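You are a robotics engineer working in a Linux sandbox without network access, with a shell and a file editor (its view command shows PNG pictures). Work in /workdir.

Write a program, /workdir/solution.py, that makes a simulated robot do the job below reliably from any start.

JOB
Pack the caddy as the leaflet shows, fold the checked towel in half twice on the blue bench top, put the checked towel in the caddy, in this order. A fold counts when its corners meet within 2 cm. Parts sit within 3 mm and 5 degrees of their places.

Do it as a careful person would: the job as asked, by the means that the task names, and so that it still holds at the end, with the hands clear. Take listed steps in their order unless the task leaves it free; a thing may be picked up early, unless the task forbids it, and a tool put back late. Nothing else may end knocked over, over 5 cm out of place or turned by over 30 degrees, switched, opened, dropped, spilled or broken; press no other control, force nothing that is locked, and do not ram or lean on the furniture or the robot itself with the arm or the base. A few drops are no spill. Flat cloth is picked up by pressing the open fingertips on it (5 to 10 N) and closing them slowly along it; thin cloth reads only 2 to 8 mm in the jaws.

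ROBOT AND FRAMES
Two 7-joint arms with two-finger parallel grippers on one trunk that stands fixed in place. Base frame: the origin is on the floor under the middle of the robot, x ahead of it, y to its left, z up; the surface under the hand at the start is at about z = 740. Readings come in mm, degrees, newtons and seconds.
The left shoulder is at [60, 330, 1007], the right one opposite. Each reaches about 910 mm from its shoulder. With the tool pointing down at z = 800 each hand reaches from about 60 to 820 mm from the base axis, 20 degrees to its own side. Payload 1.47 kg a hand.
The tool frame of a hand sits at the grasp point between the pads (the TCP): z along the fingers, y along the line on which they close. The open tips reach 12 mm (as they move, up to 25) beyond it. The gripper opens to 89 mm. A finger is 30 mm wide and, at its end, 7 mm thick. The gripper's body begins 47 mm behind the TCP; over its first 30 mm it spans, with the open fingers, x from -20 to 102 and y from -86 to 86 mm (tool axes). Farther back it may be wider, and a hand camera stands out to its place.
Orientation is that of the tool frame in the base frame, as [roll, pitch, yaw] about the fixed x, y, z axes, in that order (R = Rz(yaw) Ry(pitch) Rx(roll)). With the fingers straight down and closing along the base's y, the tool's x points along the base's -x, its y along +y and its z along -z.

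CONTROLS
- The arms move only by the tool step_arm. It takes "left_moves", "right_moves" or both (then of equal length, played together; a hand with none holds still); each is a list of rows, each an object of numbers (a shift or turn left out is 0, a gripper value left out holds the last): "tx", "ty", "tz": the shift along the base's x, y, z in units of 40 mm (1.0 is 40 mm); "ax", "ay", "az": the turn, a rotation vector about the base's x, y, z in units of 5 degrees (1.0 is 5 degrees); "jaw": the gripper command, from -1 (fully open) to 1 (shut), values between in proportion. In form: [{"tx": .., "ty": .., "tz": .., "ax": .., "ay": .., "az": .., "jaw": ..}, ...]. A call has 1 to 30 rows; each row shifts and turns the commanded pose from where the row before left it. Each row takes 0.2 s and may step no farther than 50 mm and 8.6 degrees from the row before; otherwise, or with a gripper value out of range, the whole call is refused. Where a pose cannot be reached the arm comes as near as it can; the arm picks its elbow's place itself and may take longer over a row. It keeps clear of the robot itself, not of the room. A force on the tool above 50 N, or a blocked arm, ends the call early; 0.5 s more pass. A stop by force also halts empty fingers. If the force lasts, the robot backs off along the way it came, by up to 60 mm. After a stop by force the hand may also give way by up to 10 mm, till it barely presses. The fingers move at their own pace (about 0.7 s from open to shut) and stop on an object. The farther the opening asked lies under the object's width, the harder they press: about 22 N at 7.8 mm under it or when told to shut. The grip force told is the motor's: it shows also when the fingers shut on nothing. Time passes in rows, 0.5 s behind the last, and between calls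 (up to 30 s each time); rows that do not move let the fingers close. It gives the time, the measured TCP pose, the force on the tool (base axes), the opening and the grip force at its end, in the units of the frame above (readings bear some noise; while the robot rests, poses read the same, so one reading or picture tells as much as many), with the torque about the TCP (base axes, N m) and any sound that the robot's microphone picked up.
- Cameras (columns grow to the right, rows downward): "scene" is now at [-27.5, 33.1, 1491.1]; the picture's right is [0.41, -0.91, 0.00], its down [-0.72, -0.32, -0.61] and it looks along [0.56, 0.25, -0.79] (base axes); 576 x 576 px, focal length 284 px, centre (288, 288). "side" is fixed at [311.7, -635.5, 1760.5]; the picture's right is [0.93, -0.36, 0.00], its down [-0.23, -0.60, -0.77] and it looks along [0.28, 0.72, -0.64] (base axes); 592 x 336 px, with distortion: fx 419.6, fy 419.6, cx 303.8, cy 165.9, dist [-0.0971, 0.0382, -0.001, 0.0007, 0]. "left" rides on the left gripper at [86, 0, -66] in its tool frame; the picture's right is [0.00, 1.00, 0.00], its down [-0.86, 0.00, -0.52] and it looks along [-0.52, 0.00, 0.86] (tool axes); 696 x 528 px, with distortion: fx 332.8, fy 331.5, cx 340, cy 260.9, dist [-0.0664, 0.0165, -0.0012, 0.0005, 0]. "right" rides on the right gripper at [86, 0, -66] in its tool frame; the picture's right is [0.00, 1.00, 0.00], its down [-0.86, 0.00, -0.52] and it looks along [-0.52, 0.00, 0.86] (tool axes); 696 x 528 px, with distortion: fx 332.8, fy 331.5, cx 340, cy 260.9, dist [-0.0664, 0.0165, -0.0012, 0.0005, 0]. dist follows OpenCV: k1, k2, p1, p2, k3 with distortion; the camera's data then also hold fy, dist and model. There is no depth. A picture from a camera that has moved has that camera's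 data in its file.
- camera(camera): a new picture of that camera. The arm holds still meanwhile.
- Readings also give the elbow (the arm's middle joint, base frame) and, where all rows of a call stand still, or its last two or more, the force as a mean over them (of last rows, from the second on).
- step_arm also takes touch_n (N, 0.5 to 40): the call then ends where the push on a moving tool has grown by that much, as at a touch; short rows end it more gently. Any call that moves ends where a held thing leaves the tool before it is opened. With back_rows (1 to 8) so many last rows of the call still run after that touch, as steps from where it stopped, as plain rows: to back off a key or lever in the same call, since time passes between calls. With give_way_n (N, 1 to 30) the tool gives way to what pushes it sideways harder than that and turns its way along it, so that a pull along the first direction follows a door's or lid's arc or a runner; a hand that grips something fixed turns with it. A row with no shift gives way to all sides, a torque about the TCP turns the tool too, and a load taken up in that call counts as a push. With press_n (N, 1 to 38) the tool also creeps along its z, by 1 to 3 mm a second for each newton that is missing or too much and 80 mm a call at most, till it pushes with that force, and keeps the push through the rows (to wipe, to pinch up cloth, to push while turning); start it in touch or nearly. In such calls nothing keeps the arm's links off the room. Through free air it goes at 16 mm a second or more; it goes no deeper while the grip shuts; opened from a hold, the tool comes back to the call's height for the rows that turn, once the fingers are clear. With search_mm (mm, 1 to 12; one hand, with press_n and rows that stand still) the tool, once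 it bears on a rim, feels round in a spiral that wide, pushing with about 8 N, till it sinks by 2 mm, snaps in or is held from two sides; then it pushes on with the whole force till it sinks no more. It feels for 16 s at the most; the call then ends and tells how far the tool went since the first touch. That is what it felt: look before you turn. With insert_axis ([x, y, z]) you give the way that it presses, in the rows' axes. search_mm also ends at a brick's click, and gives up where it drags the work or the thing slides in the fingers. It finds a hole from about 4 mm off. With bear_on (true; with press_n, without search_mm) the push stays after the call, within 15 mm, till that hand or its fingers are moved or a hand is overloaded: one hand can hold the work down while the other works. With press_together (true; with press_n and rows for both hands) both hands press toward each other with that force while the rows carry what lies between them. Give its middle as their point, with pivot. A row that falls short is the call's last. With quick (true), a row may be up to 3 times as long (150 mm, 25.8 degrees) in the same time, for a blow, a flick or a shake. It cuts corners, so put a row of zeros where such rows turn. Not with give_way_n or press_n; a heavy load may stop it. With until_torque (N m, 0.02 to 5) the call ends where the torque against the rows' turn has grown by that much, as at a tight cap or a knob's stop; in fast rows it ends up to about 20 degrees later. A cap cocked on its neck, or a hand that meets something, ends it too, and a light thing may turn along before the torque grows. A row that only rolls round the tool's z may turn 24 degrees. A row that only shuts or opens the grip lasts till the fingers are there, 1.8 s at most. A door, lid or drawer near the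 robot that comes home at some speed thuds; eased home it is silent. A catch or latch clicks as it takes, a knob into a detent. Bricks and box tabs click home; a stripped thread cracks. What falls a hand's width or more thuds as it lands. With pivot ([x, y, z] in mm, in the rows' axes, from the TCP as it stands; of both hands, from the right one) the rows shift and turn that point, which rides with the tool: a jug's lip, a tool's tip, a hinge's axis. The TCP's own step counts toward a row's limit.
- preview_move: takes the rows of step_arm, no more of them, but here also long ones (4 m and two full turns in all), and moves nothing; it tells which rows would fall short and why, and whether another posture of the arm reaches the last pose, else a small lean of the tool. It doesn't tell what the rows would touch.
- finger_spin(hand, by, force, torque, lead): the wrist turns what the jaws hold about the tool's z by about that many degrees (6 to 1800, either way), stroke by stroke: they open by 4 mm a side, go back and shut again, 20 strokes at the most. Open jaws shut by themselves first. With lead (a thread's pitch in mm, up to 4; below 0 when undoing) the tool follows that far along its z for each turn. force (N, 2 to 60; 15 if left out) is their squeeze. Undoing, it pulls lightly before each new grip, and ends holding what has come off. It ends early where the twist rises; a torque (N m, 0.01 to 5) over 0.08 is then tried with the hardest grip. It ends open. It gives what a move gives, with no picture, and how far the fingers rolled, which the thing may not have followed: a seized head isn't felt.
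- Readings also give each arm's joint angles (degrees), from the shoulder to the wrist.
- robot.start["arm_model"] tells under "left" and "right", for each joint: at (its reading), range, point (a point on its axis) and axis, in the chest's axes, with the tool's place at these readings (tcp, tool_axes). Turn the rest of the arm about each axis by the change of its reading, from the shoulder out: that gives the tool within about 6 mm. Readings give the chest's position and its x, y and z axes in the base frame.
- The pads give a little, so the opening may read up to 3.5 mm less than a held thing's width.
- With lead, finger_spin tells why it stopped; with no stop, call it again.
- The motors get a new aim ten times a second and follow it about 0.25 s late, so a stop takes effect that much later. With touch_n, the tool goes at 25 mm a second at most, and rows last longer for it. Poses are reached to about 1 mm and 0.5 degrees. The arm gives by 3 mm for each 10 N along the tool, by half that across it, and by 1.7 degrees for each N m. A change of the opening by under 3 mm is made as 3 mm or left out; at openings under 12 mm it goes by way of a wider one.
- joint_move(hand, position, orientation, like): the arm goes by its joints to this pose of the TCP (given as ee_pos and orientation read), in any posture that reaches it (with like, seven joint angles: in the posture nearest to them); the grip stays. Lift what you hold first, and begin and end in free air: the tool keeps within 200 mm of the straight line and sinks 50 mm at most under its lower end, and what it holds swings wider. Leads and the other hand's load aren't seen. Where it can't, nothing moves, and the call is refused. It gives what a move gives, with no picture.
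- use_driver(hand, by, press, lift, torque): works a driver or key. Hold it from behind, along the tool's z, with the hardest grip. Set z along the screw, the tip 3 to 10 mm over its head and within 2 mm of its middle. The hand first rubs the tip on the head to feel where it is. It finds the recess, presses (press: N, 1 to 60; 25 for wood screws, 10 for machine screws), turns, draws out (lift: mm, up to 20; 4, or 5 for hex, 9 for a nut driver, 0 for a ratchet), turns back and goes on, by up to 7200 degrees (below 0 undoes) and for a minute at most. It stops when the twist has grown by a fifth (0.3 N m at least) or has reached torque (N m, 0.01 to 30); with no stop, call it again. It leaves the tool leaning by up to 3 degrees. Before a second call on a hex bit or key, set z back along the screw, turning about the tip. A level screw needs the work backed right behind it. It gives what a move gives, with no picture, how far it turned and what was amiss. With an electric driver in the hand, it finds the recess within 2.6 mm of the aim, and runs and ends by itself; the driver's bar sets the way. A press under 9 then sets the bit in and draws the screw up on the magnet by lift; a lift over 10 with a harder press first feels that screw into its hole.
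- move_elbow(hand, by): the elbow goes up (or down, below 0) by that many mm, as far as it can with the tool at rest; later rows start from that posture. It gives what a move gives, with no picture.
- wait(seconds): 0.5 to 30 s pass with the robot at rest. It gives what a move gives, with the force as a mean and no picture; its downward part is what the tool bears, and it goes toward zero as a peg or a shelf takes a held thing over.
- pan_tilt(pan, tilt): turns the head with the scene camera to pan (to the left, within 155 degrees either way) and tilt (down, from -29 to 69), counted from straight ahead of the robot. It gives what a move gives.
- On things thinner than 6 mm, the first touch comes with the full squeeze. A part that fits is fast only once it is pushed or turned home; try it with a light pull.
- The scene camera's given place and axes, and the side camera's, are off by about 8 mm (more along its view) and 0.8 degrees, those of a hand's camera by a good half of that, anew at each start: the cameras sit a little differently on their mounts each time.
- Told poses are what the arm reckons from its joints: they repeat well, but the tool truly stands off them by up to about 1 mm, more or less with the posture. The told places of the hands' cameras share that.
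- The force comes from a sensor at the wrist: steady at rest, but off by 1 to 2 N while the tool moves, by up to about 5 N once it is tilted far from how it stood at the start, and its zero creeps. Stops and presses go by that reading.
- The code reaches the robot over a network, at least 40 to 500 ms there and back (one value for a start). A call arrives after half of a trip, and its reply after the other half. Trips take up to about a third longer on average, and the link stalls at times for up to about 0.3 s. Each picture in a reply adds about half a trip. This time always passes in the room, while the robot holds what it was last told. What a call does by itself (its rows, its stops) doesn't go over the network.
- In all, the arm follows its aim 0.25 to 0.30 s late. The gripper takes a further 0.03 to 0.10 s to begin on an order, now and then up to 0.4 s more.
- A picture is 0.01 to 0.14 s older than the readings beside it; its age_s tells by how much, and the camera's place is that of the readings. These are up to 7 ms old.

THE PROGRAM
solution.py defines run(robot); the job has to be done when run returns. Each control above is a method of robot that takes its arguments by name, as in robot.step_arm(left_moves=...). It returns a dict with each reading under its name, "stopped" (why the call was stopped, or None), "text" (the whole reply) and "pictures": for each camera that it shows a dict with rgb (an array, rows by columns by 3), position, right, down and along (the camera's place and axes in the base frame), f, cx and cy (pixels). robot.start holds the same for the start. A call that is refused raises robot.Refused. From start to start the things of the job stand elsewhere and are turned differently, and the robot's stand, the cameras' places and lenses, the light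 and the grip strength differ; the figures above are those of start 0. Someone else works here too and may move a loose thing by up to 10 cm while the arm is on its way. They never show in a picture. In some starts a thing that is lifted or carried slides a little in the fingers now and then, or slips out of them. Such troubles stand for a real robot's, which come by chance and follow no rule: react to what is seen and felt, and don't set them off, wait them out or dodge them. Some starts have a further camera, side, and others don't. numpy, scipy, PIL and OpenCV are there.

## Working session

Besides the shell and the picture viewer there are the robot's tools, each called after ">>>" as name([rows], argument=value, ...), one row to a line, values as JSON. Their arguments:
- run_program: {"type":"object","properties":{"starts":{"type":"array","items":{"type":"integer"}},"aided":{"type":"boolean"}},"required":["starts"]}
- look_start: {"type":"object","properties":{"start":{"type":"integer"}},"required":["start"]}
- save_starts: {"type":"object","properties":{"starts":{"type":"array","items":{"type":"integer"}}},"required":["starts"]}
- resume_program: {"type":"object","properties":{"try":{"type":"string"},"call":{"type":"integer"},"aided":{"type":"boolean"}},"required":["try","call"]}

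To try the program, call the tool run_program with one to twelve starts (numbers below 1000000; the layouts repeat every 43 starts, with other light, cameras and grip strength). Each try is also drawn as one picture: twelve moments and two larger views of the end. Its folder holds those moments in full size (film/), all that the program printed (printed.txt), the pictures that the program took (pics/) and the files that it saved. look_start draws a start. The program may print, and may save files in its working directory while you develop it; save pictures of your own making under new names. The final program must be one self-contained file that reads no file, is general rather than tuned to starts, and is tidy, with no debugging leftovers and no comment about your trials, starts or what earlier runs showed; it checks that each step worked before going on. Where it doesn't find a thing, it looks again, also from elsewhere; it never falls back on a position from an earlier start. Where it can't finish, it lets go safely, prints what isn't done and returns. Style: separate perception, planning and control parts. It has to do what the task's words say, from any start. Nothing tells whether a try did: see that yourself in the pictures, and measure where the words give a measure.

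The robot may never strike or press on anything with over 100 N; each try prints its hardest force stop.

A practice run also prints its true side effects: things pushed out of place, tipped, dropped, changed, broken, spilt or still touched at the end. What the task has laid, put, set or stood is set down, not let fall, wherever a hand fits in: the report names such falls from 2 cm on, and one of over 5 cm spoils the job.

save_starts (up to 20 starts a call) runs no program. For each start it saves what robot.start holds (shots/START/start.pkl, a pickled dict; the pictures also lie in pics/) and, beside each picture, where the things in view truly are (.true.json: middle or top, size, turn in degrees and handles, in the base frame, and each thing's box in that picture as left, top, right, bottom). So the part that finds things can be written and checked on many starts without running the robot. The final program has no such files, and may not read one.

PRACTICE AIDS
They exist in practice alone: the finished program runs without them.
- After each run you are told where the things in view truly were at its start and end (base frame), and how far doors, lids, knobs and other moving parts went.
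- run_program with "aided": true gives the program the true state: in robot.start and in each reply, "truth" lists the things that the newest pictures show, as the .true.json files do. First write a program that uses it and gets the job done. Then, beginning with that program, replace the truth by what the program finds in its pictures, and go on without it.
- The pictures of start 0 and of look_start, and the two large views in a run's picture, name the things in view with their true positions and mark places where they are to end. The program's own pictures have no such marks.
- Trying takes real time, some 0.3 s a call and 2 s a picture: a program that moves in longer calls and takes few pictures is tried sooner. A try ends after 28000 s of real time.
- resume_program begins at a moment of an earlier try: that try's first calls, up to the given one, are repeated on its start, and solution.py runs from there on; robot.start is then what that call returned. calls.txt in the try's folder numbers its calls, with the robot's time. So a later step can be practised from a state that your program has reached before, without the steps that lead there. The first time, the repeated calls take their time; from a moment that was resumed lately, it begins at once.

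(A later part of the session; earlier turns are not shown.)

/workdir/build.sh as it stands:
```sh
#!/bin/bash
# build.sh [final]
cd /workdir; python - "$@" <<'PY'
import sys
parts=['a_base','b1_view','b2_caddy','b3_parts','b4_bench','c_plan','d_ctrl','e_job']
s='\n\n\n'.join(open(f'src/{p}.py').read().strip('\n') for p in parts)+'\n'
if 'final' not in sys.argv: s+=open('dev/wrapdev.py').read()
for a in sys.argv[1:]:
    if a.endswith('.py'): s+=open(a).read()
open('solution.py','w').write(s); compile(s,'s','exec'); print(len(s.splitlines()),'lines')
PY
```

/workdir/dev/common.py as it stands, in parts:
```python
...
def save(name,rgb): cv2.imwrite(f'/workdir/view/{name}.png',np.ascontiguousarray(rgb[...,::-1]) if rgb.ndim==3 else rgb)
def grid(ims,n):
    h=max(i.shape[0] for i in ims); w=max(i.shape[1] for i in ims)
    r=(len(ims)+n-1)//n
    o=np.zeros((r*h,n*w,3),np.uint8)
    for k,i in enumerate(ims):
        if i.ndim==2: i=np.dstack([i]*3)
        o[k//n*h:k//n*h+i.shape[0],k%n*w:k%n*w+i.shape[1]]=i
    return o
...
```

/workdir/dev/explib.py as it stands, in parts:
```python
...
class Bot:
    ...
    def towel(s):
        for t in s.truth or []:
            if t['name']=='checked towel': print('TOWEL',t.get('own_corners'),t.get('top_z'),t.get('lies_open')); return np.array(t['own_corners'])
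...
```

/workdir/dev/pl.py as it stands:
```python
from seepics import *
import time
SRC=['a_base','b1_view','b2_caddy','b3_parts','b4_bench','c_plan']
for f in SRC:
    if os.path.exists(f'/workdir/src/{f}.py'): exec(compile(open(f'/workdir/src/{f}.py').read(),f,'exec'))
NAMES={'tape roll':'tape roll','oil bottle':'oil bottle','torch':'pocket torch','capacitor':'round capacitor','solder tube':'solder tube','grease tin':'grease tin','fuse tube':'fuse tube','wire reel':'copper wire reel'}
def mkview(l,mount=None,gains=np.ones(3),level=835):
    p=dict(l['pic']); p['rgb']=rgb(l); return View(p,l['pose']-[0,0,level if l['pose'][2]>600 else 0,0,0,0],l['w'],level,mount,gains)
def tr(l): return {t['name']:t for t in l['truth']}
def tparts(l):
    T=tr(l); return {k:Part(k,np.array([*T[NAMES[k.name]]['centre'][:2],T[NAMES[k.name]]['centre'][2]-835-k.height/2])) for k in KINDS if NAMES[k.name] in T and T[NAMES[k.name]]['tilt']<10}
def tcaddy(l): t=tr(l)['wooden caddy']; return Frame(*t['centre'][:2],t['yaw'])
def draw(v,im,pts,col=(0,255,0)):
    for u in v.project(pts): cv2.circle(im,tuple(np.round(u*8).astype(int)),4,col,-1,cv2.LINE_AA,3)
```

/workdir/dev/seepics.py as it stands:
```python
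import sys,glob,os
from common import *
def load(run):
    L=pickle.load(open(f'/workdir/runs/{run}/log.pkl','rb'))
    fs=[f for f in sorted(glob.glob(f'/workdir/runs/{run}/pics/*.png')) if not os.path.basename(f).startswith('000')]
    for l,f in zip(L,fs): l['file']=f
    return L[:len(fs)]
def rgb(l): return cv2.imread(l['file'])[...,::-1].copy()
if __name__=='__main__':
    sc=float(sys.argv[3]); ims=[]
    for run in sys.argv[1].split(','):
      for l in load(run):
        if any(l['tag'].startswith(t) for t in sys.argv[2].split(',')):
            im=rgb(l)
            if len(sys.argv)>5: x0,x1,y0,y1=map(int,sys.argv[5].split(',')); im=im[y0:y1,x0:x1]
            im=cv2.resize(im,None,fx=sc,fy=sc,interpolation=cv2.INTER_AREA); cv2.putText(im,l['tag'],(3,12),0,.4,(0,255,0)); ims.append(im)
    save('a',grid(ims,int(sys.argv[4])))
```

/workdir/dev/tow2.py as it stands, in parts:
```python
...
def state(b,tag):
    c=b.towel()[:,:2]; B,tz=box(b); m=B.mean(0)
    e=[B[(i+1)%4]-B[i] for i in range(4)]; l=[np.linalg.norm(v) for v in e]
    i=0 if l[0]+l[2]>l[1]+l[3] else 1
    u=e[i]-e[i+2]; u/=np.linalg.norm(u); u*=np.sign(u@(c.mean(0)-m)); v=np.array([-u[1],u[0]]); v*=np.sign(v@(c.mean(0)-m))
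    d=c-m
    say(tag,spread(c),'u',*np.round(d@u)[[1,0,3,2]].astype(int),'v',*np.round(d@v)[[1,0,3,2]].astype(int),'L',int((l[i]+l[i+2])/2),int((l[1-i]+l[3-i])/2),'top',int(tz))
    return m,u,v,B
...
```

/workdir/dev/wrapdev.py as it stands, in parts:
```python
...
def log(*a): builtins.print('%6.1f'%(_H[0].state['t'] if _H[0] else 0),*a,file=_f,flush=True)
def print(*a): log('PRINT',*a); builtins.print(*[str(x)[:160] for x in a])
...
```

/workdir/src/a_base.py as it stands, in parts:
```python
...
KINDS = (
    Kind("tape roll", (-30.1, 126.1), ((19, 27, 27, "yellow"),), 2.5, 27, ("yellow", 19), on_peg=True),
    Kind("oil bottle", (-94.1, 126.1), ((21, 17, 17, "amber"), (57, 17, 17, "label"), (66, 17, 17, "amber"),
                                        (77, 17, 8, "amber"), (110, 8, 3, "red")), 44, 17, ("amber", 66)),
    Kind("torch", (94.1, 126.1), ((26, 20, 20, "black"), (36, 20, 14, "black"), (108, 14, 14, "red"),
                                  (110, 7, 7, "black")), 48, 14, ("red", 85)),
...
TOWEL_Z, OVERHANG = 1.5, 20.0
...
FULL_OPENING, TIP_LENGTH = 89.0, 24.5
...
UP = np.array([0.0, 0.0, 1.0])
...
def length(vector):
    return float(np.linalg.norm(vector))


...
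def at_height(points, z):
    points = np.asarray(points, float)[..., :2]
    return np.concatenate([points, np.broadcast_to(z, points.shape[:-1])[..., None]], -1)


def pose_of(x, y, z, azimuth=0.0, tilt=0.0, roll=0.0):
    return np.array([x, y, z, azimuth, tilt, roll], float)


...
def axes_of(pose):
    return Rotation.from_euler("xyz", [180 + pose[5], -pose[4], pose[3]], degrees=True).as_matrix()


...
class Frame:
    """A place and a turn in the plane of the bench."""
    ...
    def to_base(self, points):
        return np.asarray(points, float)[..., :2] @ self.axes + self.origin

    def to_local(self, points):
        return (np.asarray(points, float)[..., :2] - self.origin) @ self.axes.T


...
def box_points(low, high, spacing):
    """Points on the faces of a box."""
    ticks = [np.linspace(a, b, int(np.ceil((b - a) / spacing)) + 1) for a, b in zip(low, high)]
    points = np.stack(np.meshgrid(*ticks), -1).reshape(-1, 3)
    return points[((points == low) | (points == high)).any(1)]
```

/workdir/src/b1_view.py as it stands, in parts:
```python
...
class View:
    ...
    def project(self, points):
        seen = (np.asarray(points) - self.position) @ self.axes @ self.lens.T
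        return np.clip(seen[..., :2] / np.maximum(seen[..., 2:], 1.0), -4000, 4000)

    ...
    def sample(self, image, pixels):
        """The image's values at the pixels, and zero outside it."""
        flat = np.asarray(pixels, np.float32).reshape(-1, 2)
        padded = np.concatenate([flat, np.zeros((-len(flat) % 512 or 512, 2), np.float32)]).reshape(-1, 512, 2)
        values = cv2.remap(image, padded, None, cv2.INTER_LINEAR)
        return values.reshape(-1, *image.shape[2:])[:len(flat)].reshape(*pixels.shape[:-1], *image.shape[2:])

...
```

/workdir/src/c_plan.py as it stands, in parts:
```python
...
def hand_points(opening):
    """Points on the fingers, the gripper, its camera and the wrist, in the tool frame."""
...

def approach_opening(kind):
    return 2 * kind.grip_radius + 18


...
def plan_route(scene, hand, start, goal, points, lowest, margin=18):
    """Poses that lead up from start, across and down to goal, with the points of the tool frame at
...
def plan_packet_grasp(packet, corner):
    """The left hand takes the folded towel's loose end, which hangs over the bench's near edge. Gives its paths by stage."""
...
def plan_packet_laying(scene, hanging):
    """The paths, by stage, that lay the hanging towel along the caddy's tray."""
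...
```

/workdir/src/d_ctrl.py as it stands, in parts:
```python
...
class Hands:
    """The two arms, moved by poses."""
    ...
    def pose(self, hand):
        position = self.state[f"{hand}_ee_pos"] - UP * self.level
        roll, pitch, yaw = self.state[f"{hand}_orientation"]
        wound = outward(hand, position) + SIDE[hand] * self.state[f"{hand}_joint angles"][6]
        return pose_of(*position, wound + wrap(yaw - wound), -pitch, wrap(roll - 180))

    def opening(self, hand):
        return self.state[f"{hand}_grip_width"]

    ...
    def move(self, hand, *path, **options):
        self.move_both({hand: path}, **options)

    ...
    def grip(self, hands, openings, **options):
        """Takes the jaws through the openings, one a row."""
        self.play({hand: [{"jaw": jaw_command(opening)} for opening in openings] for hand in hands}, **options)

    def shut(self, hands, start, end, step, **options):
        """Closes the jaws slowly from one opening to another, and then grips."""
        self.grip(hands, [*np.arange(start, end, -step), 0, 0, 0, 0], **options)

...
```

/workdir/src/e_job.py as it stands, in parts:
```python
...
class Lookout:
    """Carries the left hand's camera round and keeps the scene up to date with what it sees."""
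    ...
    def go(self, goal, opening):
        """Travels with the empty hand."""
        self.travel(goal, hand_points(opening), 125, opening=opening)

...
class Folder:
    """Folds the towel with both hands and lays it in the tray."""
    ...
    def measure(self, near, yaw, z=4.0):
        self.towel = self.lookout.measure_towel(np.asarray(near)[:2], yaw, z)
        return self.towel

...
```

>>> run_program(starts=[12,14,15,16,18,20,23,24], aided=true)

```text
start 12: the program ran to its end; ended at 455 s after 191 calls; force stops 0; side effects: none; picture: runs/026_start12/film.png
truly, at the start (base frame, mm): wooden caddy middle [389.0, 554.0, 861.0], turned 81.0 degrees; oil bottle middle [710.0, -25.0, 890.0], turned 55.0 degrees; tape roll middle [595.0, 52.0, 844.0], turned -159.0 degrees; round capacitor middle [584.0, 162.0, 869.0], turned 164.0 degrees; pocket torch middle [648.0, 172.0, 890.0], turned 26.0 degrees; grease tin middle [554.0, 346.0, 858.0], turned 124.0 degrees; solder tube middle [522.0, -49.0, 872.0], turned -20.0 degrees; copper wire reel middle [437.0, -97.0, 860.0], turned 85.0 degrees; fuse tube middle [682.0, 34.0, 862.0], turned -60.0 degrees; checked towel middle [361.0, 195.0, 836.0], its own corners [[221.0, 16.0, 836.0], [500.0, 18.0, 836.0], [494.0, 372.0, 836.0], [224.0, 373.0, 836.0]], 99% lying open; blue bench top top [585.0, 395.0, 835.0], turned -90.0 degrees; caddy top [446.0, 545.0, 843.0], turned 81.0 degrees
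truly, at the end (base frame, mm): wooden caddy middle [393.0, 553.0, 861.0], turned 81.0 degrees; oil bottle middle [254.0, 480.0, 898.0], turned 30.0 degrees; tape roll middle [265.0, 544.0, 874.0], turned -123.0 degrees; round capacitor middle [274.0, 604.0, 877.0], turned -135.0 degrees; pocket torch middle [284.0, 666.0, 898.0], turned 102.0 degrees; grease tin middle [313.0, 471.0, 866.0], turned -79.0 degrees; solder tube middle [324.0, 534.0, 880.0], turned 29.0 degrees; copper wire reel middle [333.0, 595.0, 868.0], turned -142.0 degrees; fuse tube middle [343.0, 657.0, 870.0], turned -21.0 degrees; checked towel middle [448.0, 544.0, 846.0], its own corners [[372.0, 472.0, 849.0], [369.0, 472.0, 847.0], [369.0, 471.0, 846.0], [372.0, 470.0, 844.0]], 26% lying open; blue bench top top [585.0, 395.0, 835.0], turned -90.0 degrees; caddy top [450.0, 544.0, 843.0], turned 81.0 degrees; open fan base middle [540.0, -490.0, 775.0], turned -90.0 degrees
Packing the fuse tube: stopped in row 16 (left hand): the held thing left the tool; the commanded pose is now the measured one.
The job is done.

start 14: the program ran to its end; ended at 434 s after 173 calls; force stops 0; side effects: none; picture: runs/026_start14/film.png
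truly, at the start (base frame, mm): wooden caddy middle [439.0, 640.0, 861.0], turned -108.0 degrees; oil bottle middle [406.0, -31.0, 890.0], turned -171.0 degrees; tape roll middle [703.0, 340.0, 844.0], turned 109.0 degrees; round capacitor middle [598.0, -7.0, 869.0], turned 70.0 degrees; pocket torch middle [586.0, 257.0, 890.0], turned -67.0 degrees; grease tin middle [698.0, 164.0, 858.0], turned 37.0 degrees; solder tube middle [658.0, 7.0, 872.0], turned -10.0 degrees; copper wire reel middle [604.0, 122.0, 860.0], turned 139.0 degrees; fuse tube middle [693.0, -64.0, 862.0], turned -13.0 degrees; checked towel middle [400.0, 236.0, 836.0], its own corners [[233.0, 82.0, 836.0], [508.0, 39.0, 836.0], [559.0, 390.0, 836.0], [293.0, 434.0, 836.0]], 100% lying open; blue bench top top [635.0, 395.0, 835.0], turned -90.0 degrees; caddy top [384.0, 658.0, 843.0], turned -108.0 degrees; open fan base middle [590.0, -490.0, 775.0], turned -90.0 degrees
truly, at the end (base frame, mm): wooden caddy middle [439.0, 640.0, 861.0], turned -108.0 degrees; oil bottle middle [588.0, 691.0, 898.0], turned -90.0 degrees; tape roll middle [568.0, 630.0, 874.0], turned -172.0 degrees; round capacitor middle [550.0, 570.0, 877.0], turned 129.0 degrees; pocket torch middle [530.0, 512.0, 898.0], turned -38.0 degrees; grease tin middle [529.0, 709.0, 866.0], turned 11.0 degrees; solder tube middle [509.0, 648.0, 880.0], turned 84.0 degrees; copper wire reel middle [490.0, 589.0, 868.0], turned -79.0 degrees; fuse tube middle [471.0, 530.0, 870.0], turned 44.0 degrees; checked towel middle [382.0, 657.0, 847.0], its own corners [[295.0, 597.0, 849.0], [293.0, 598.0, 847.0], [293.0, 594.0, 846.0], [297.0, 593.0, 844.0]], 27% lying open; blue bench top top [635.0, 395.0, 835.0], turned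 -90.0 degrees; caddy top [384.0, 658.0, 843.0], turned -108.0 degrees
The job is done.

start 15: the program ran to its end; ended at 424 s after 178 calls; force stops 0; side effects: none; picture: runs/026_start15/film.png
truly, at the start (base frame, mm): wooden caddy middle [379.0, 586.0, 861.0], turned -138.0 degrees; oil bottle middle [609.0, 16.0, 890.0], turned -175.0 degrees; tape roll middle [543.0, 206.0, 844.0], turned -59.0 degrees; round capacitor middle [423.0, -148.0, 869.0], turned -71.0 degrees; pocket torch middle [525.0, 112.0, 890.0], turned 75.0 degrees; grease tin middle [681.0, 177.0, 858.0], turned -37.0 degrees; solder tube middle [531.0, -114.0, 872.0], turned -173.0 degrees; copper wire reel middle [595.0, -84.0, 860.0], turned -142.0 degrees; fuse tube middle [696.0, -89.0, 862.0], turned 168.0 degrees; checked towel middle [337.0, 157.0, 836.0], its own corners [[177.0, -4.0, 836.0], [454.0, -35.0, 836.0], [489.0, 318.0, 836.0], [221.0, 350.0, 836.0]], 100% lying open; blue bench top top [585.0, 345.0, 835.0], turned -90.0 degrees; caddy top [340.0, 630.0, 843.0], turned -138.0 degrees; caddy leaflet middle [699.0, 499.0, 968.0], turned -91.0 degrees
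truly, at the end (base frame, mm): wooden caddy middle [378.0, 584.0, 861.0], turned -138.0 degrees; oil bottle middle [533.0, 553.0, 898.0], turned -90.0 degrees; tape roll middle [485.0, 510.0, 874.0], turned 9.0 degrees; round capacitor middle [438.0, 468.0, 877.0], turned -8.0 degrees; pocket torch middle [392.0, 428.0, 898.0], turned 122.0 degrees; grease tin middle [491.0, 598.0, 866.0], turned -101.0 degrees; solder tube middle [444.0, 555.0, 880.0], turned -80.0 degrees; copper wire reel middle [397.0, 515.0, 868.0], turned -15.0 degrees; fuse tube middle [352.0, 472.0, 870.0], turned 166.0 degrees; checked towel middle [339.0, 621.0, 848.0], its own corners [[321.0, 515.0, 844.0], [322.0, 515.0, 846.0], [324.0, 518.0, 847.0], [321.0, 523.0, 849.0]], 26% lying open; blue bench top top [585.0, 345.0, 835.0], turned -90.0 degrees; caddy top [340.0, 627.0, 843.0], turned -138.0 degrees; open fan base middle [540.0, -540.0, 775.0], turned -90.0 degrees; run capacitor middle [481.0, -328.0, 749.0], turned -82.0 degrees
The job is done.

start 16: the program ran to its end; ended at 485 s after 211 calls; force stops 0; side effects: none; picture: runs/026_start16/film.png
truly, at the start (base frame, mm): wooden caddy middle [383.0, 689.0, 861.0], turned -109.0 degrees; oil bottle middle [679.0, 7.0, 890.0], turned -70.0 degrees; tape roll middle [552.0, 405.0, 844.0], turned -95.0 degrees; round capacitor middle [640.0, -88.0, 869.0], turned -78.0 degrees; pocket torch middle [545.0, 315.0, 890.0], turned 70.0 degrees; grease tin middle [603.0, 88.0, 858.0], turned -21.0 degrees; solder tube middle [586.0, -27.0, 872.0], turned 19.0 degrees; copper wire reel middle [456.0, 474.0, 860.0], turned -9.0 degrees; fuse tube middle [506.0, 6.0, 862.0], turned -49.0 degrees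; checked towel middle [354.0, 218.0, 836.0], its own corners [[223.0, 33.0, 836.0], [502.0, 49.0, 836.0], [477.0, 402.0, 836.0], [208.0, 389.0, 836.0]], 100% lying open; blue bench top top [585.0, 445.0, 835.0], turned -90.0 degrees; caddy top [328.0, 708.0, 843.0], turned -109.0 degrees
truly, at the end (base frame, mm): wooden caddy middle [377.0, 688.0, 861.0], turned -110.0 degrees; oil bottle middle [528.0, 733.0, 898.0], turned -2.0 degrees; tape roll middle [506.0, 674.0, 874.0], turned -92.0 degrees; round capacitor middle [485.0, 614.0, 877.0], turned -108.0 degrees; pocket torch middle [463.0, 556.0, 898.0], turned 101.0 degrees; grease tin middle [470.0, 755.0, 866.0], turned 34.0 degrees; solder tube middle [448.0, 693.0, 880.0], turned 126.0 degrees; copper wire reel middle [426.0, 635.0, 868.0], turned 85.0 degrees; fuse tube middle [405.0, 577.0, 870.0], turned 7.0 degrees; checked towel middle [318.0, 699.0, 849.0], its own corners [[231.0, 651.0, 848.0], [230.0, 652.0, 846.0], [232.0, 654.0, 845.0], [236.0, 655.0, 844.0]], 24% lying open; blue bench top top [585.0, 445.0, 835.0], turned -90.0 degrees; caddy top [323.0, 708.0, 843.0], turned -110.0 degrees; open fan base middle [540.0, -440.0, 775.0], turned -90.0 degrees; rubber foot middle [495.0, -669.0, 764.0], turned 90.0 degrees
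Packing the grease tin: stopped in row 5 (left hand): the held thing left the tool; the commanded pose is now the measured one.
Packing the wire reel: stopped in row 5 (left hand): the held thing left the tool; the commanded pose is now the measured one.
The job is done.

start 18: the program ran to its end; ended at 450 s after 188 calls; force stops 0; side effects: none; picture: runs/026_start18/film.png
truly, at the start (base frame, mm): wooden caddy middle [343.0, 681.0, 861.0], turned 8.0 degrees; oil bottle middle [757.0, 406.0, 890.0], turned -26.0 degrees; tape roll middle [662.0, 218.0, 844.0], turned -93.0 degrees; round capacitor middle [634.0, 54.0, 869.0], turned -108.0 degrees; pocket torch middle [756.0, 475.0, 890.0], turned 48.0 degrees; grease tin middle [575.0, 444.0, 858.0], turned 21.0 degrees; solder tube middle [724.0, 162.0, 872.0], turned -112.0 degrees; copper wire reel middle [489.0, 26.0, 860.0], turned 6.0 degrees; fuse tube middle [554.0, 246.0, 862.0], turned 130.0 degrees; checked towel middle [336.0, 270.0, 836.0], its own corners [[197.0, 91.0, 836.0], [476.0, 94.0, 836.0], [467.0, 448.0, 836.0], [198.0, 448.0, 836.0]], 99% lying open; blue bench top top [585.0, 495.0, 835.0], turned -90.0 degrees; caddy top [351.0, 623.0, 843.0], turned 8.0 degrees
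truly, at the end (base frame, mm): wooden caddy middle [345.0, 677.0, 861.0], turned 8.0 degrees; oil bottle middle [235.0, 788.0, 898.0], turned 18.0 degrees; tape roll middle [298.0, 797.0, 874.0], turned -81.0 degrees; round capacitor middle [360.0, 805.0, 877.0], turned -33.0 degrees; pocket torch middle [421.0, 813.0, 898.0], turned 80.0 degrees; grease tin middle [244.0, 729.0, 866.0], turned 84.0 degrees; solder tube middle [306.0, 737.0, 880.0], turned -28.0 degrees; copper wire reel middle [368.0, 746.0, 868.0], turned 54.0 degrees; fuse tube middle [428.0, 754.0, 870.0], turned -161.0 degrees; checked towel middle [349.0, 615.0, 848.0], its own corners [[269.0, 541.0, 844.0], [269.0, 540.0, 845.0], [283.0, 539.0, 847.0], [283.0, 542.0, 850.0]], 26% lying open; blue bench top top [585.0, 495.0, 835.0], turned -90.0 degrees; caddy top [353.0, 619.0, 843.0], turned 8.0 degrees; open fan base middle [540.0, -390.0, 775.0], turned -90.0 degrees
Packing the tape roll: stopped in row 13 (left hand): the held thing left the tool; the commanded pose is now the measured one.
The job is done.

start 20: the program ran to its end; ended at 500 s after 182 calls; force stops 0; side effects: none; picture: runs/026_start20/film.png
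truly, at the start (base frame, mm): wooden caddy middle [445.0, 662.0, 861.0], turned 101.0 degrees; oil bottle middle [486.0, 441.0, 890.0], turned -99.0 degrees; tape roll middle [661.0, 120.0, 844.0], turned 174.0 degrees; round capacitor middle [596.0, 269.0, 869.0], turned -152.0 degrees; pocket torch middle [684.0, 267.0, 890.0], turned 174.0 degrees; grease tin middle [623.0, 399.0, 858.0], turned 64.0 degrees; solder tube middle [580.0, -18.0, 872.0], turned -165.0 degrees; copper wire reel middle [831.0, 88.0, 860.0], turned 135.0 degrees; fuse tube middle [497.0, -13.0, 862.0], turned -102.0 degrees; checked towel middle [397.0, 225.0, 836.0], its own corners [[261.0, 43.0, 836.0], [540.0, 51.0, 836.0], [525.0, 405.0, 836.0], [256.0, 400.0, 836.0]], 100% lying open; blue bench top top [635.0, 395.0, 835.0], turned -90.0 degrees; caddy top [502.0, 673.0, 843.0], turned 101.0 degrees
truly, at the end (base frame, mm): wooden caddy middle [438.0, 653.0, 861.0], turned 100.0 degrees; oil bottle middle [331.0, 539.0, 898.0], turned -48.0 degrees; tape roll middle [320.0, 602.0, 874.0], turned -122.0 degrees; round capacitor middle [309.0, 662.0, 877.0], turned -85.0 degrees; pocket torch middle [298.0, 723.0, 898.0], turned -123.0 degrees; grease tin middle [390.0, 549.0, 866.0], turned -135.0 degrees; solder tube middle [379.0, 612.0, 880.0], turned -89.0 degrees; copper wire reel middle [368.0, 673.0, 868.0], turned -98.0 degrees; fuse tube middle [358.0, 734.0, 870.0], turned -19.0 degrees; checked towel middle [496.0, 659.0, 848.0], its own corners [[450.0, 567.0, 851.0], [447.0, 566.0, 846.0], [441.0, 575.0, 844.0], [466.0, 557.0, 845.0]], 26% lying open; blue bench top top [635.0, 395.0, 835.0], turned -90.0 degrees; caddy top [495.0, 663.0, 843.0], turned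 100.0 degrees; open fan base middle [590.0, -490.0, 775.0], turned -90.0 degrees
The job is done.

start 23: the program ran to its end; ended at 410 s after 176 calls; force stops 0; side effects: none; picture: runs/026_start23/film.png
truly, at the start (base frame, mm): wooden caddy middle [376.0, 649.0, 861.0], turned -94.0 degrees; oil bottle middle [622.0, 153.0, 890.0], turned -142.0 degrees; tape roll middle [575.0, 289.0, 844.0], turned 74.0 degrees; round capacitor middle [537.0, 118.0, 869.0], turned 81.0 degrees; pocket torch middle [605.0, 471.0, 890.0], turned -59.0 degrees; grease tin middle [507.0, 457.0, 858.0], turned -98.0 degrees; solder tube middle [657.0, 67.0, 872.0], turned -138.0 degrees; copper wire reel middle [628.0, 373.0, 860.0], turned 175.0 degrees; fuse tube middle [409.0, 42.0, 862.0], turned 58.0 degrees; checked towel middle [359.0, 264.0, 836.0], its own corners [[215.0, 88.0, 836.0], [494.0, 84.0, 836.0], [490.0, 439.0, 836.0], [225.0, 445.0, 836.0]], 98% lying open; blue bench top top [585.0, 445.0, 835.0], turned -90.0 degrees; caddy top [319.0, 653.0, 843.0], turned -94.0 degrees
truly, at the end (base frame, mm): wooden caddy middle [376.0, 649.0, 861.0], turned -94.0 degrees; oil bottle middle [508.0, 735.0, 898.0], turned -72.0 degrees; tape roll middle [504.0, 671.0, 874.0], turned 106.0 degrees; round capacitor middle [499.0, 609.0, 877.0], turned 157.0 degrees; pocket torch middle [497.0, 548.0, 898.0], turned -47.0 degrees; grease tin middle [448.0, 739.0, 866.0], turned -137.0 degrees; solder tube middle [443.0, 675.0, 880.0], turned -122.0 degrees; copper wire reel middle [439.0, 613.0, 868.0], turned 88.0 degrees; fuse tube middle [435.0, 551.0, 870.0], turned 129.0 degrees; checked towel middle [318.0, 649.0, 847.0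], its own corners [[245.0, 574.0, 849.0], [244.0, 574.0, 847.0], [246.0, 571.0, 845.0], [255.0, 565.0, 844.0]], 26% lying open; blue bench top top [585.0, 445.0, 835.0], turned -90.0 degrees; caddy top [319.0, 653.0, 843.0], turned -94.0 degrees; open fan base middle [540.0, -440.0, 775.0], turned -90.0 degrees
The job is done.

start 24: the program ran to its end; ended at 485 s after 202 calls; force stops 0; side effects: none; picture: runs/026_start24/film.png
truly, at the start (base frame, mm): wooden caddy middle [387.0, 586.0, 861.0], turned -106.0 degrees; oil bottle middle [744.0, -13.0, 890.0], turned 66.0 degrees; tape roll middle [687.0, 62.0, 844.0], turned -34.0 degrees; round capacitor middle [573.0, 227.0, 869.0], turned -159.0 degrees; pocket torch middle [516.0, 358.0, 890.0], turned -11.0 degrees; grease tin middle [688.0, 334.0, 858.0], turned -13.0 degrees; solder tube middle [363.0, -54.0, 872.0], turned 119.0 degrees; copper wire reel middle [536.0, 55.0, 860.0], turned 53.0 degrees; fuse tube middle [522.0, -56.0, 862.0], turned 87.0 degrees; checked towel middle [361.0, 145.0, 836.0], its own corners [[221.0, -33.0, 836.0], [500.0, -32.0, 836.0], [494.0, 322.0, 836.0], [224.0, 324.0, 836.0]], 99% lying open; blue bench top top [585.0, 345.0, 835.0], turned -90.0 degrees; caddy top [331.0, 602.0, 843.0], turned -106.0 degrees; caddy leaflet middle [716.0, 648.0, 968.0], turned -96.0 degrees
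truly, at the end (base frame, mm): wooden caddy middle [384.0, 584.0, 861.0], turned -106.0 degrees; oil bottle middle [530.0, 640.0, 898.0], turned 128.0 degrees; tape roll middle [514.0, 579.0, 874.0], turned -4.0 degrees; round capacitor middle [498.0, 519.0, 877.0], turned -114.0 degrees; pocket torch middle [481.0, 459.0, 898.0], turned 5.0 degrees; grease tin middle [472.0, 657.0, 866.0], turned -64.0 degrees; solder tube middle [454.0, 595.0, 880.0], turned 145.0 degrees; copper wire reel middle [438.0, 535.0, 868.0], turned -158.0 degrees; fuse tube middle [422.0, 475.0, 870.0], turned 152.0 degrees; checked towel middle [326.0, 590.0, 847.0], its own corners [[241.0, 531.0, 850.0], [241.0, 528.0, 847.0], [247.0, 518.0, 846.0], [244.0, 517.0, 844.0]], 27% lying open; blue bench top top [585.0, 345.0, 835.0], turned -90.0 degrees; caddy top [328.0, 599.0, 843.0], turned -106.0 degrees; open fan base middle [540.0, -540.0, 775.0], turned -90.0 degrees; run capacitor middle [481.0, -328.0, 749.0], turned -82.0 degrees
Packing the capacitor: stopped in row 12 (left hand): the held thing left the tool; the commanded pose is now the measured one.
Packing the grease tin: the left hand did not get to its pose.
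The job is done.
```

```bash
cd /workdir/dev; cat > spread.py <<'EOF'
from pl import *
import sys
for f in sorted(sum((glob.glob(f'/workdir/runs/{a}') for a in sys.argv[1:]),[])):
    run=f.split('/')[-1]; L=load(run); s=''; c0=None
    for i,l in enumerate(L):
        if not l['truth']: continue
        T=tr(l)
        if l['tag'] in('fold_once','fold_again','slide','put_in_caddy','check_in_tray') and 'checked towel' in T:
            t=T['checked towel']; c=np.array(t[[k for k in t if 'corner' in k][0]])
            d=np.linalg.norm(c[:,None]-c,axis=-1)
            if d.max()>400: continue
            s+=' %s%d:%s'%(l['tag'][:1]+l['tag'][5:6],i,('%d'%d.max() if d.max()<150 else '%d/%d'%(d[0,1],d[2,3])))
    print(run,s)
EOF
./py spread.py '025*' '026*'; grep -B9 "PRINT.*did not get" ../runs/026_start24/log.txt | cut -c1-200
```

```text
025_start12  fo49:357/356 fa50:175/173 pn51:175/173 s52:176/171 s53:140/140 c_54:133/140
025_start13  fo36:357/355 fa37:176/174 pn38:176/174 s39:140/139 s40:140/140 c_41:178/159
025_start14  fo41:356/356 fa42:176/174 pn43:176/174 s44:176/173 s45:137/139 c_46:121/139
025_start15  fo54:354/356 fa55:175/173 pn56:175/173 s57:175/173 s58:139/139 c_59:132/139
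025_start16  fo37:355/355 fa38:177/175 pn39:177/175 s40:139/139 s41:139/139
025_start17  fo34:356/355 fa35:174/175 pn36:174/175 s37:139/139 s38:140/140 c_39:128/139
026_start12  fo36:357/355 fa37:177/173 pn38:177/173 s39:176/174 s40:138/140 c_41:136/136
026_start14  fo34:358/356 fa35:176/174 pn36:176/174 s37:176/173 s38:138/140 c_39:132/139
026_start15  fo34:356/356 fa35:175/175 pn36:175/175 s37:139/139 s38:140/140 c_39:136/139
026_start16  fo44:357/356 fa45:174/175 pn46:174/175 s47:140/140 s48:140/139 c_49:134/139
026_start18  fo37:355/356 fa38:176/175 pn39:176/175 s40:138/139 s41:139/139 c_42:120/139
026_start20  fo34:356/355 fa35:176/174 pn36:176/174 s37:175/175 s38:139/140 c_39:158/178
026_start23  fo34:357/356 fa35:175/175 pn36:175/175 s37:138/139 s38:140/139 c_39:135/140
026_start24  fo38:354/357 fa39:178/175 pn40:178/175 s41:138/140 s42:138/139 c_43:131/140
 223.1 PIC 26 sight_caddy
 223.1    fit_caddy (F(385.8,586.6,253.4) -1.50 [] 0.83)
 224.2    . l 1 [468.6, 662.3, 108.1, -31.6, 42.1, -0.5] F [0.2, -1.6, -1.7] w 47.1 21.1 q [62, -28, -108, 118, 20, 49, -95] E [32, 487, 1259] 
 228.1    . l 19 ('touch_n', 3) [468.5, 662.3, 67.1, -31.2, 41.7, -0.1] F [0.3, -1.4, -1.0] w 47.1 20.8 q [65, -32, -111, 120, 18, 42, -95] E [32, 505, 1246] stopped in row 16 (left hand): the force o
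 245.4    . l 3 ('press_n', 10) ('search_mm', 6) ('insert_axis', [0, 0, -1]) [464.2, 660.4, 66.9, -30.2, 42.2, -0.2] F [-0.7, -11.2, 8.1] w 47.1 21.4 q [62, -33, -108, 122, 16, 41, -94] E [21, 507, 12
 246.6    . l 3 ('give_way_n', 2) [464.3, 660.5, 66.9, -30.3, 42.2, -0.1] F [-0.1, -10.6, 7.9] w 47.1 21.3 q [62, -33, -108, 122, 16, 41, -94] E [21, 507, 1243] 
 246.6    seat True
 248.9    . l 3 [464.4, 660.4, 66.9, -30.3, 42.1, -0.1] F [0.1, -1.3, -1.3] w 56.4 0.0 q [62, -33, -108, 122, 16, 41, -94] E [21, 507, 1243] 
 250.2    . l 3 [461.3, 668.0, 115.8, -30.0, 41.6, 0.3] F [-0.2, -1.3, -1.3] w 56.4 0.0 q [56, -29, -103, 119, 17, 47, -91] E [18, 485, 1257] 
 250.2 PRINT Packing the grease tin: the left hand did not get to its pose.
```

View /workdir/runs/026_start20/film.png

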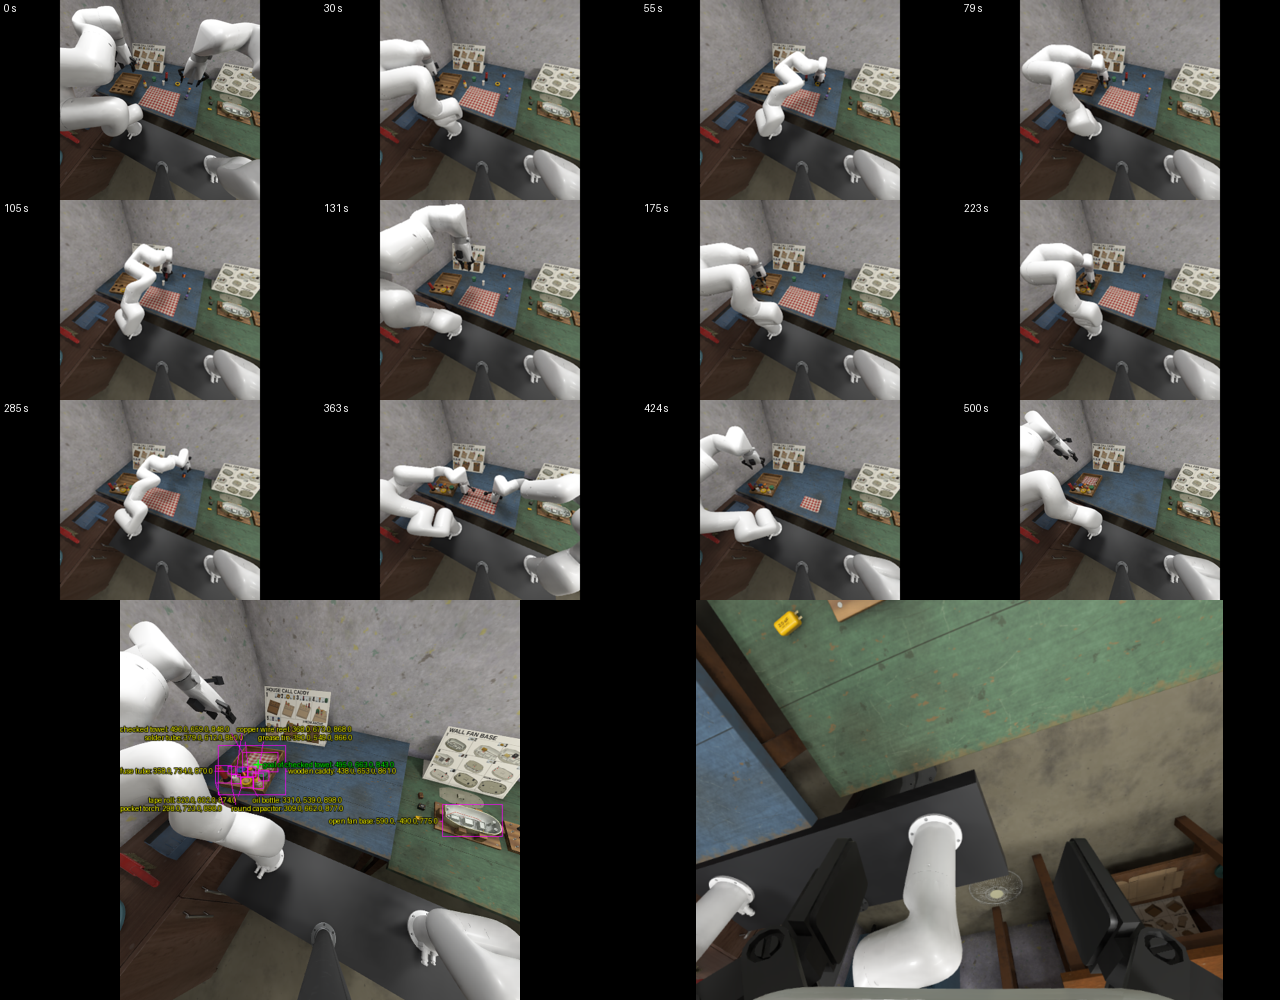

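```bash
cd /workdir/dev; ./py - <<'EOF'
from pl import *
L=load('026_start20'); print(tr(L[-1])['checked towel'])
ims=[]
for r in (12,14,15,16,18,20,23,24):
    l=load(f'026_start{r}')[-1]; v=mkview(l,l['mount']); c=tcaddy(l)
    g=np.stack(np.meshgrid(np.arange(-135,135,.85),np.arange(45,-165,-.85)),-1)
    im=v.sample(v.rgb,v.project(at_height(c.to_base(g),13))).clip(0,255).astype(np.uint8); cv2.putText(im,str(r),(3,14),0,.5,(0,255,0)); ims.append(im)
save('a',grid(ims,4))
EOF
```

```text
{'name': 'checked towel', 'centre': [496.0, 659.0, 848.0], 'corners': [[414.0, 721.0, 845.0], [447.0, 566.0, 846.0], [578.0, 587.0, 847.0], [548.0, 763.0, 848.0]], 'top_z': 864.0, 'own_corners': [[450.0, 567.0, 851.0], [447.0, 566.0, 846.0], [441.0, 575.0, 844.0], [466.0, 557.0, 845.0]], 'lies_open': 0.26}
```

View /workdir/view/a.png

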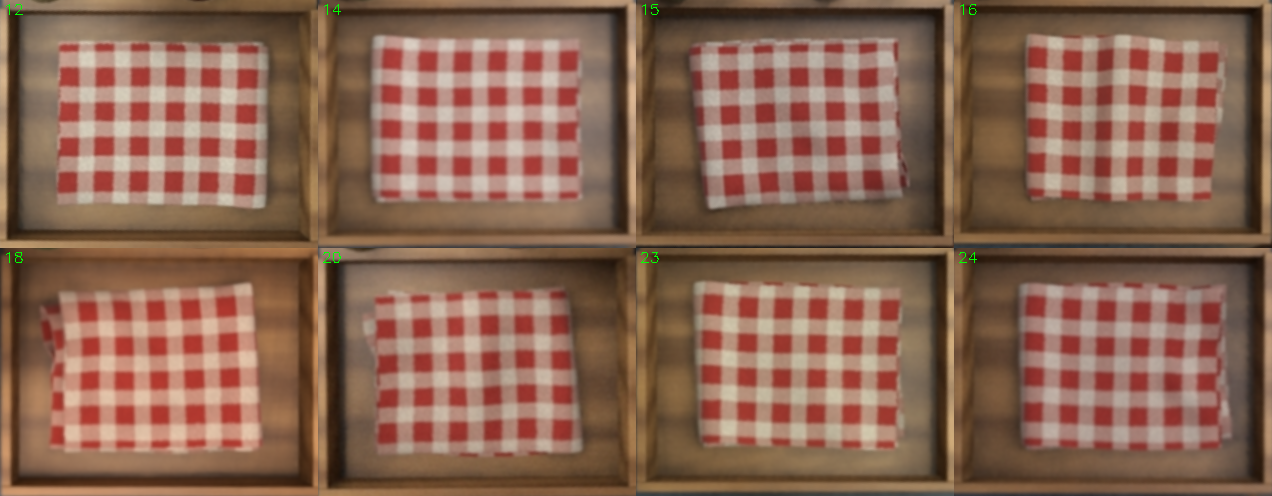

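```bash
cd /workdir/dev; cat > spread.py <<'EOF'
from pl import *
import sys
for f in sorted(sum((glob.glob(f'/workdir/runs/{a}') for a in sys.argv[1:]),[])):
    run=f.split('/')[-1]; L=load(run); s=''; c0=None
    for i,l in enumerate(L):
        if not l['truth']: continue
        T=tr(l)
        if l['tag'] in('fold_once','fold_again','slide','put_in_caddy','check_in_tray') and 'checked towel' in T:
            t=T['checked towel']; c=np.array(t['own_corners'])
            d=np.linalg.norm(c[:,None]-c,axis=-1)
            if d.max()>400: continue
            s+=' %s:%s'%(l['tag'][:1]+l['tag'][5:6],('%d'%d.max() if d.max()<150 else '%d/%d'%(d[0,1],d[2,3])))
            if l['tag']=='check_in_tray': s+=' top %d '%(t['top_z']-843)+str(tcaddy(l).to_local(c).round().astype(int).tolist())
    print(run,s)
EOF
./py spread.py '025*' '026*'; for r in 20 16; do n=$(grep -n "PIC.*slide" ../runs/026_start$r/log.txt | tail -1 | cut -d: -f1); tail -n +$n ../runs/026_start$r/log.txt | grep " \. l" | sed 's/ q \[.*//' | cut -c1-120; done
```

```text
025_start12  fo:9/2 fa:5 pn:5 s:5 s:8 c_:11 top 16 [[-85, 10], [-85, 12], [-92, 7], [-93, 4]]
025_start13  fo:7/2 fa:5 pn:5 s:5 s:6 c_:8 top 29 [[-100, -120], [-100, -123], [-94, -124], [-93, -119]]
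025_start14  fo:9/2 fa:6 pn:6 s:7 s:8 c_:19 top 23 [[89, -117], [91, -117], [99, -109], [99, -109]]
025_start15  fo:8/2 fa:5 pn:5 s:5 s:6 c_:10 top 21 [[84, 16], [83, 18], [78, 17], [80, 8]]
025_start16  fo:8/3 fa:7 pn:7 s:8 s:8
025_start17  fo:7/2 fa:5 pn:5 s:5 s:5 c_:13 top 28 [[-96, -124], [-96, -125], [-83, -126], [-86, -121]]
026_start12  fo:9/2 fa:5 pn:5 s:5 s:8 c_:5 top 14 [[-83, 8], [-84, 11], [-85, 11], [-85, 8]]
026_start14  fo:9/2 fa:7 pn:7 s:7 s:9 c_:7 top 14 [[85, -124], [85, -126], [89, -125], [89, -121]]
026_start15  fo:8/2 fa:5 pn:5 s:5 s:4 c_:9 top 22 [[89, 13], [88, 14], [84, 13], [83, 7]]
026_start16  fo:7/2 fa:5 pn:5 s:5 s:5 c_:7 top 20 [[85, -125], [84, -126], [82, -125], [79, -121]]
026_start18  fo:7/2 fa:6 pn:6 s:7 s:8 c_:15 top 25 [[-94, -124], [-94, -125], [-81, -128], [-80, -125]]
026_start20  fo:7/2 fa:12 pn:12 s:12 s:12 c_:30 top 21 [[-87, 3], [-87, 6], [-77, 11], [-99, -11]]
026_start23  fo:9/2 fa:4 pn:4 s:4 s:7 c_:14 top 19 [[84, -125], [84, -126], [87, -124], [92, -115]]
026_start24  fo:7/2 fa:6 pn:6 s:6 s:6 c_:15 top 18 [[90, -123], [93, -122], [101, -114], [103, -116]]
 456.8    . l 12 [291.4, 59.0, 173.9, -90.2, -0.2, -0.1] F [0.1, 0.1, -0.4] w 54.5 0.1
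 459.4    . l 9 [192.3, 59.2, 19.9, -90.0, -0.0, 48.0] F [1.0, -0.2, -0.5] w 54.5 0.0
 460.6    . l 2 [205.8, 57.9, 14.3, -90.0, -0.0, 53.8] F [0.9, -0.3, -0.5] w 54.5 0.0
 468.1    . l 9 [206.5, 58.1, 15.6, -90.3, 0.2, 54.3] F [1.7, 0.4, 4.2] w 7.6 5.7
 471.9    . l 15 [349.9, 59.2, 238.2, -90.2, -0.4, 0.0] F [0.1, 0.0, -1.0] w 4.3 27.9
 478.4    . l 28 [480.3, 746.8, 250.4, 10.4, 0.1, -0.1] F [0.0, -0.1, -0.6] w 4.3 28.4
 480.8    . l 8 [479.4, 747.3, 238.1, 10.4, -0.0, 24.9] F [0.2, 0.5, -0.5] w 4.3 28.6
 485.2    . l 18 [507.1, 605.4, 47.8, 10.5, 0.2, 5.1] F [-0.4, 1.0, 6.5] w 4.3 28.0
 487.7    . l 2 [507.0, 605.3, 48.8, 10.5, 0.1, 5.2] F [0.1, 0.3, -0.4] w 30.4 0.0
 490.9    . l 12 [509.6, 576.7, 137.5, 10.5, 0.2, -0.1] F [-0.2, 0.2, -0.5] w 30.4 0.0
 493.5    . l 9 [399.3, 330.3, 329.5, -0.1, -0.4, -0.1] F [0.1, 0.3, -0.8] w 88.8 0.1
 499.5    . l 9 [409.1, 660.7, 320.6, 1.7, 21.2, 0.1] F [0.6, 0.0, -0.4] w 88.8 0.0
 455.7    . l 11 [243.6, 57.7, 174.9, -90.2, -0.1, -0.2] F [0.1, 0.8, -0.1] w 54.9 0.0
 458.1    . l 9 [144.4, 57.6, 19.6, -89.8, 0.1, 48.3] F [-0.7, 0.4, 2.4] w 54.9 0.1
 459.1    . l 2 [158.2, 57.6, 14.0, -90.3, -0.4, 54.0] F [-1.1, 1.0, 2.5] w 54.9 0.1
 462.1    . l 9 [157.6, 56.9, 16.4, -90.1, -0.2, 54.3] F [-2.1, 1.6, 8.9] w 5.6 28.0
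 465.9    . l 15 [303.6, 58.7, 237.7, -90.0, 0.1, -0.4] F [0.3, 0.2, -1.2] w 4.5 28.3
 472.2    . l 28 [352.9, 788.7, 250.0, -20.3, -0.2, -0.1] F [0.0, 0.3, -0.4] w 4.5 27.7
 474.4    . l 8 [353.8, 788.4, 239.0, -20.1, 0.2, 24.9] F [-0.1, -1.4, 0.2] w 4.5 27.7
 478.6    . l 18 [303.2, 652.0, 44.0, -20.4, 0.4, 5.3] F [1.3, 0.6, 0.9] w 4.5 27.8
 480.0    . l 2 [302.6, 652.2, 43.6, -20.4, -0.0, 5.0] F [0.3, 0.0, 0.2] w 30.5 0.1
 483.0    . l 12 [294.0, 625.5, 142.0, -20.3, 0.1, 0.1] F [0.3, 0.9, -0.3] w 30.5 0.0
 484.9    . l 6 [238.3, 701.5, 321.2, 8.5, 20.9, 0.1] F [-0.4, 0.3, 0.5] w 88.8 0.2
```

```bash
cd /workdir/dev; head -5 ../runs/026_start20/calls.txt | cut -c1-150; cat > mkresume.py <<'EOF'
from pl import *
import re,sys
tab=[]
for f in sorted(sum((glob.glob(f'/workdir/runs/{a}') for a in sys.argv[2:]),[])):
    run=f.split('/')[-1]; L=load(run); txt=open(f+'/log.txt').read()
    idx=[i for i,l in enumerate(L) if l['tag']==sys.argv[1]]
    if not idx: continue
    l=L[idx[-1]]; corner=eval(re.findall(r'find_bench_corner (\[.*\])',txt)[-1]); leaf=eval(re.findall(r'find_leaflet \([\d.]+ F(\(.*?\))',txt)[-1])
    caddy=eval(re.findall(r'fit_caddy \(F(\(.*?\))',txt)[-1])
    calls=[c for c in open(f+'/calls.txt') if 'camera' in c]
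    print(run,calls[idx[-1]].strip()[:40],l['t'])
    tab.append(dict(t=l['t'],pos=l['pose'][:2].tolist(),mount=l['mount'].tolist(),gains=l['gains'].tolist(),corner=corner,leaf=leaf,caddy=caddy))
open('/workdir/dev/tab.py','w').write('TAB='+repr(tab)+'''
def restore(robot):
    H=Hands(robot); _H[0]=H; K=Lookout(H); r=min(TAB,key=lambda r:abs(r['t']-H.state['t'])+length(H.pose('left')[:2]-r['pos']))
    K.mount=np.array(r['mount']); K.gains[:]=r['gains']; S=K.scene; S.corner=np.array(r['corner']); S.leaflet=Frame(*r['leaf']); S.caddy=Frame(*r['caddy']); S.packed[:]=KINDS
    F=Folder(H,K); F.flat_size=np.array([279.,357.]); return H,K,S,F
''')
EOF
./py mkresume.py slide '026*' 025_start14 025_start17
```

```text
1 1.2 s wait
2 2.2 s step_arm
3 9.0 s step_arm
4 11.4 s step_arm
5 16.2 s step_arm
025_start14 224 528.8 s camera 528.6
025_start17 169 419.3 s camera 419.1
026_start12 179 423.9 s camera 423.8
026_start14 161 390.8 s camera 390.5
026_start15 165 382.6 s camera 382.4
026_start16 199 452.8 s camera 452.8
026_start18 176 415.3 s camera 415.2
026_start20 168 453.4 s camera 453.2
026_start23 164 375.5 s camera 375.3
026_start24 190 446.4 s camera 446.2
```

```bash
cd /workdir/dev; cat > exp1.py <<'EOF'
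def snap(H,tag):
    r=H.robot.camera(camera='left'); t=[t for t in r['truth'] if t['name']=='checked towel']
    if not t: builtins.print(tag,'-'); return
    p=H.pose('left'); c=np.array(t[0]['own_corners'])-UP*835; tip=p[:3]+axes_of(p)[:,2]*TIP_LENGTH
    loc=np.column_stack([Frame(*tip[:2],p[3]).to_local(c),c[:,2]-tip[2]])
    builtins.print(tag,'%d'%np.linalg.norm(c[:,None]-c,axis=-1).max(),str(loc.round().astype(int).tolist()).replace(' ',''),'w',H.opening('left'))
def run(robot):
    H,K,S,F=restore(robot); F.measure(S.corner+(70,max(60,S.corner[1]+105)-S.corner[1]),180)
    hanging=F.towel.size[0]-OVERHANG+2; laying=plan_packet_laying(S,hanging); plan=plan_packet_grasp(F.towel,S.corner)
    K.go(plan['approach'][0],55); H.move('left',*plan['approach'][1:]); H.move('left',*plan['grasp'],step=10); snap(H,'pre')
    H.shut(['left'],47,10,8); snap(H,'grasp')
    H.move('left',*plan['lift'],step=20); snap(H,'lift')
    points = np.concatenate([hand_points(5), box_points((-72, -8, TIP_LENGTH), (72, 8, TIP_LENGTH + hanging), 18)])
    upright = laying["hover"][0] * (1, 1, 1, 1, 1, 0) + pose_of(0, 0, 12)
    H.move("left", *plan_route(S, "left", H.pose("left"), upright, points, 50), step=30); snap(H,'carry')
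    H.move("left", *laying["hover"], settle=4); snap(H,'hover'); builtins.print('roll',laying['hover'][0][5])
    H.move("left", *laying["lay"][:4], step=18); snap(H,'mid')
    H.move("left", *laying["lay"][4:5], step=18); snap(H,'mid')
    H.move("left", *laying["lay"][5:], step=18); snap(H,'laid')
    H.grip(["left"], [15, 30]); snap(H,'open')
    H.move("left", *laying["leave"], step=12); snap(H,'left')
EOF
cd ..; ./build.sh dev/tab.py dev/exp1.py
```

```text
1782 lines
```

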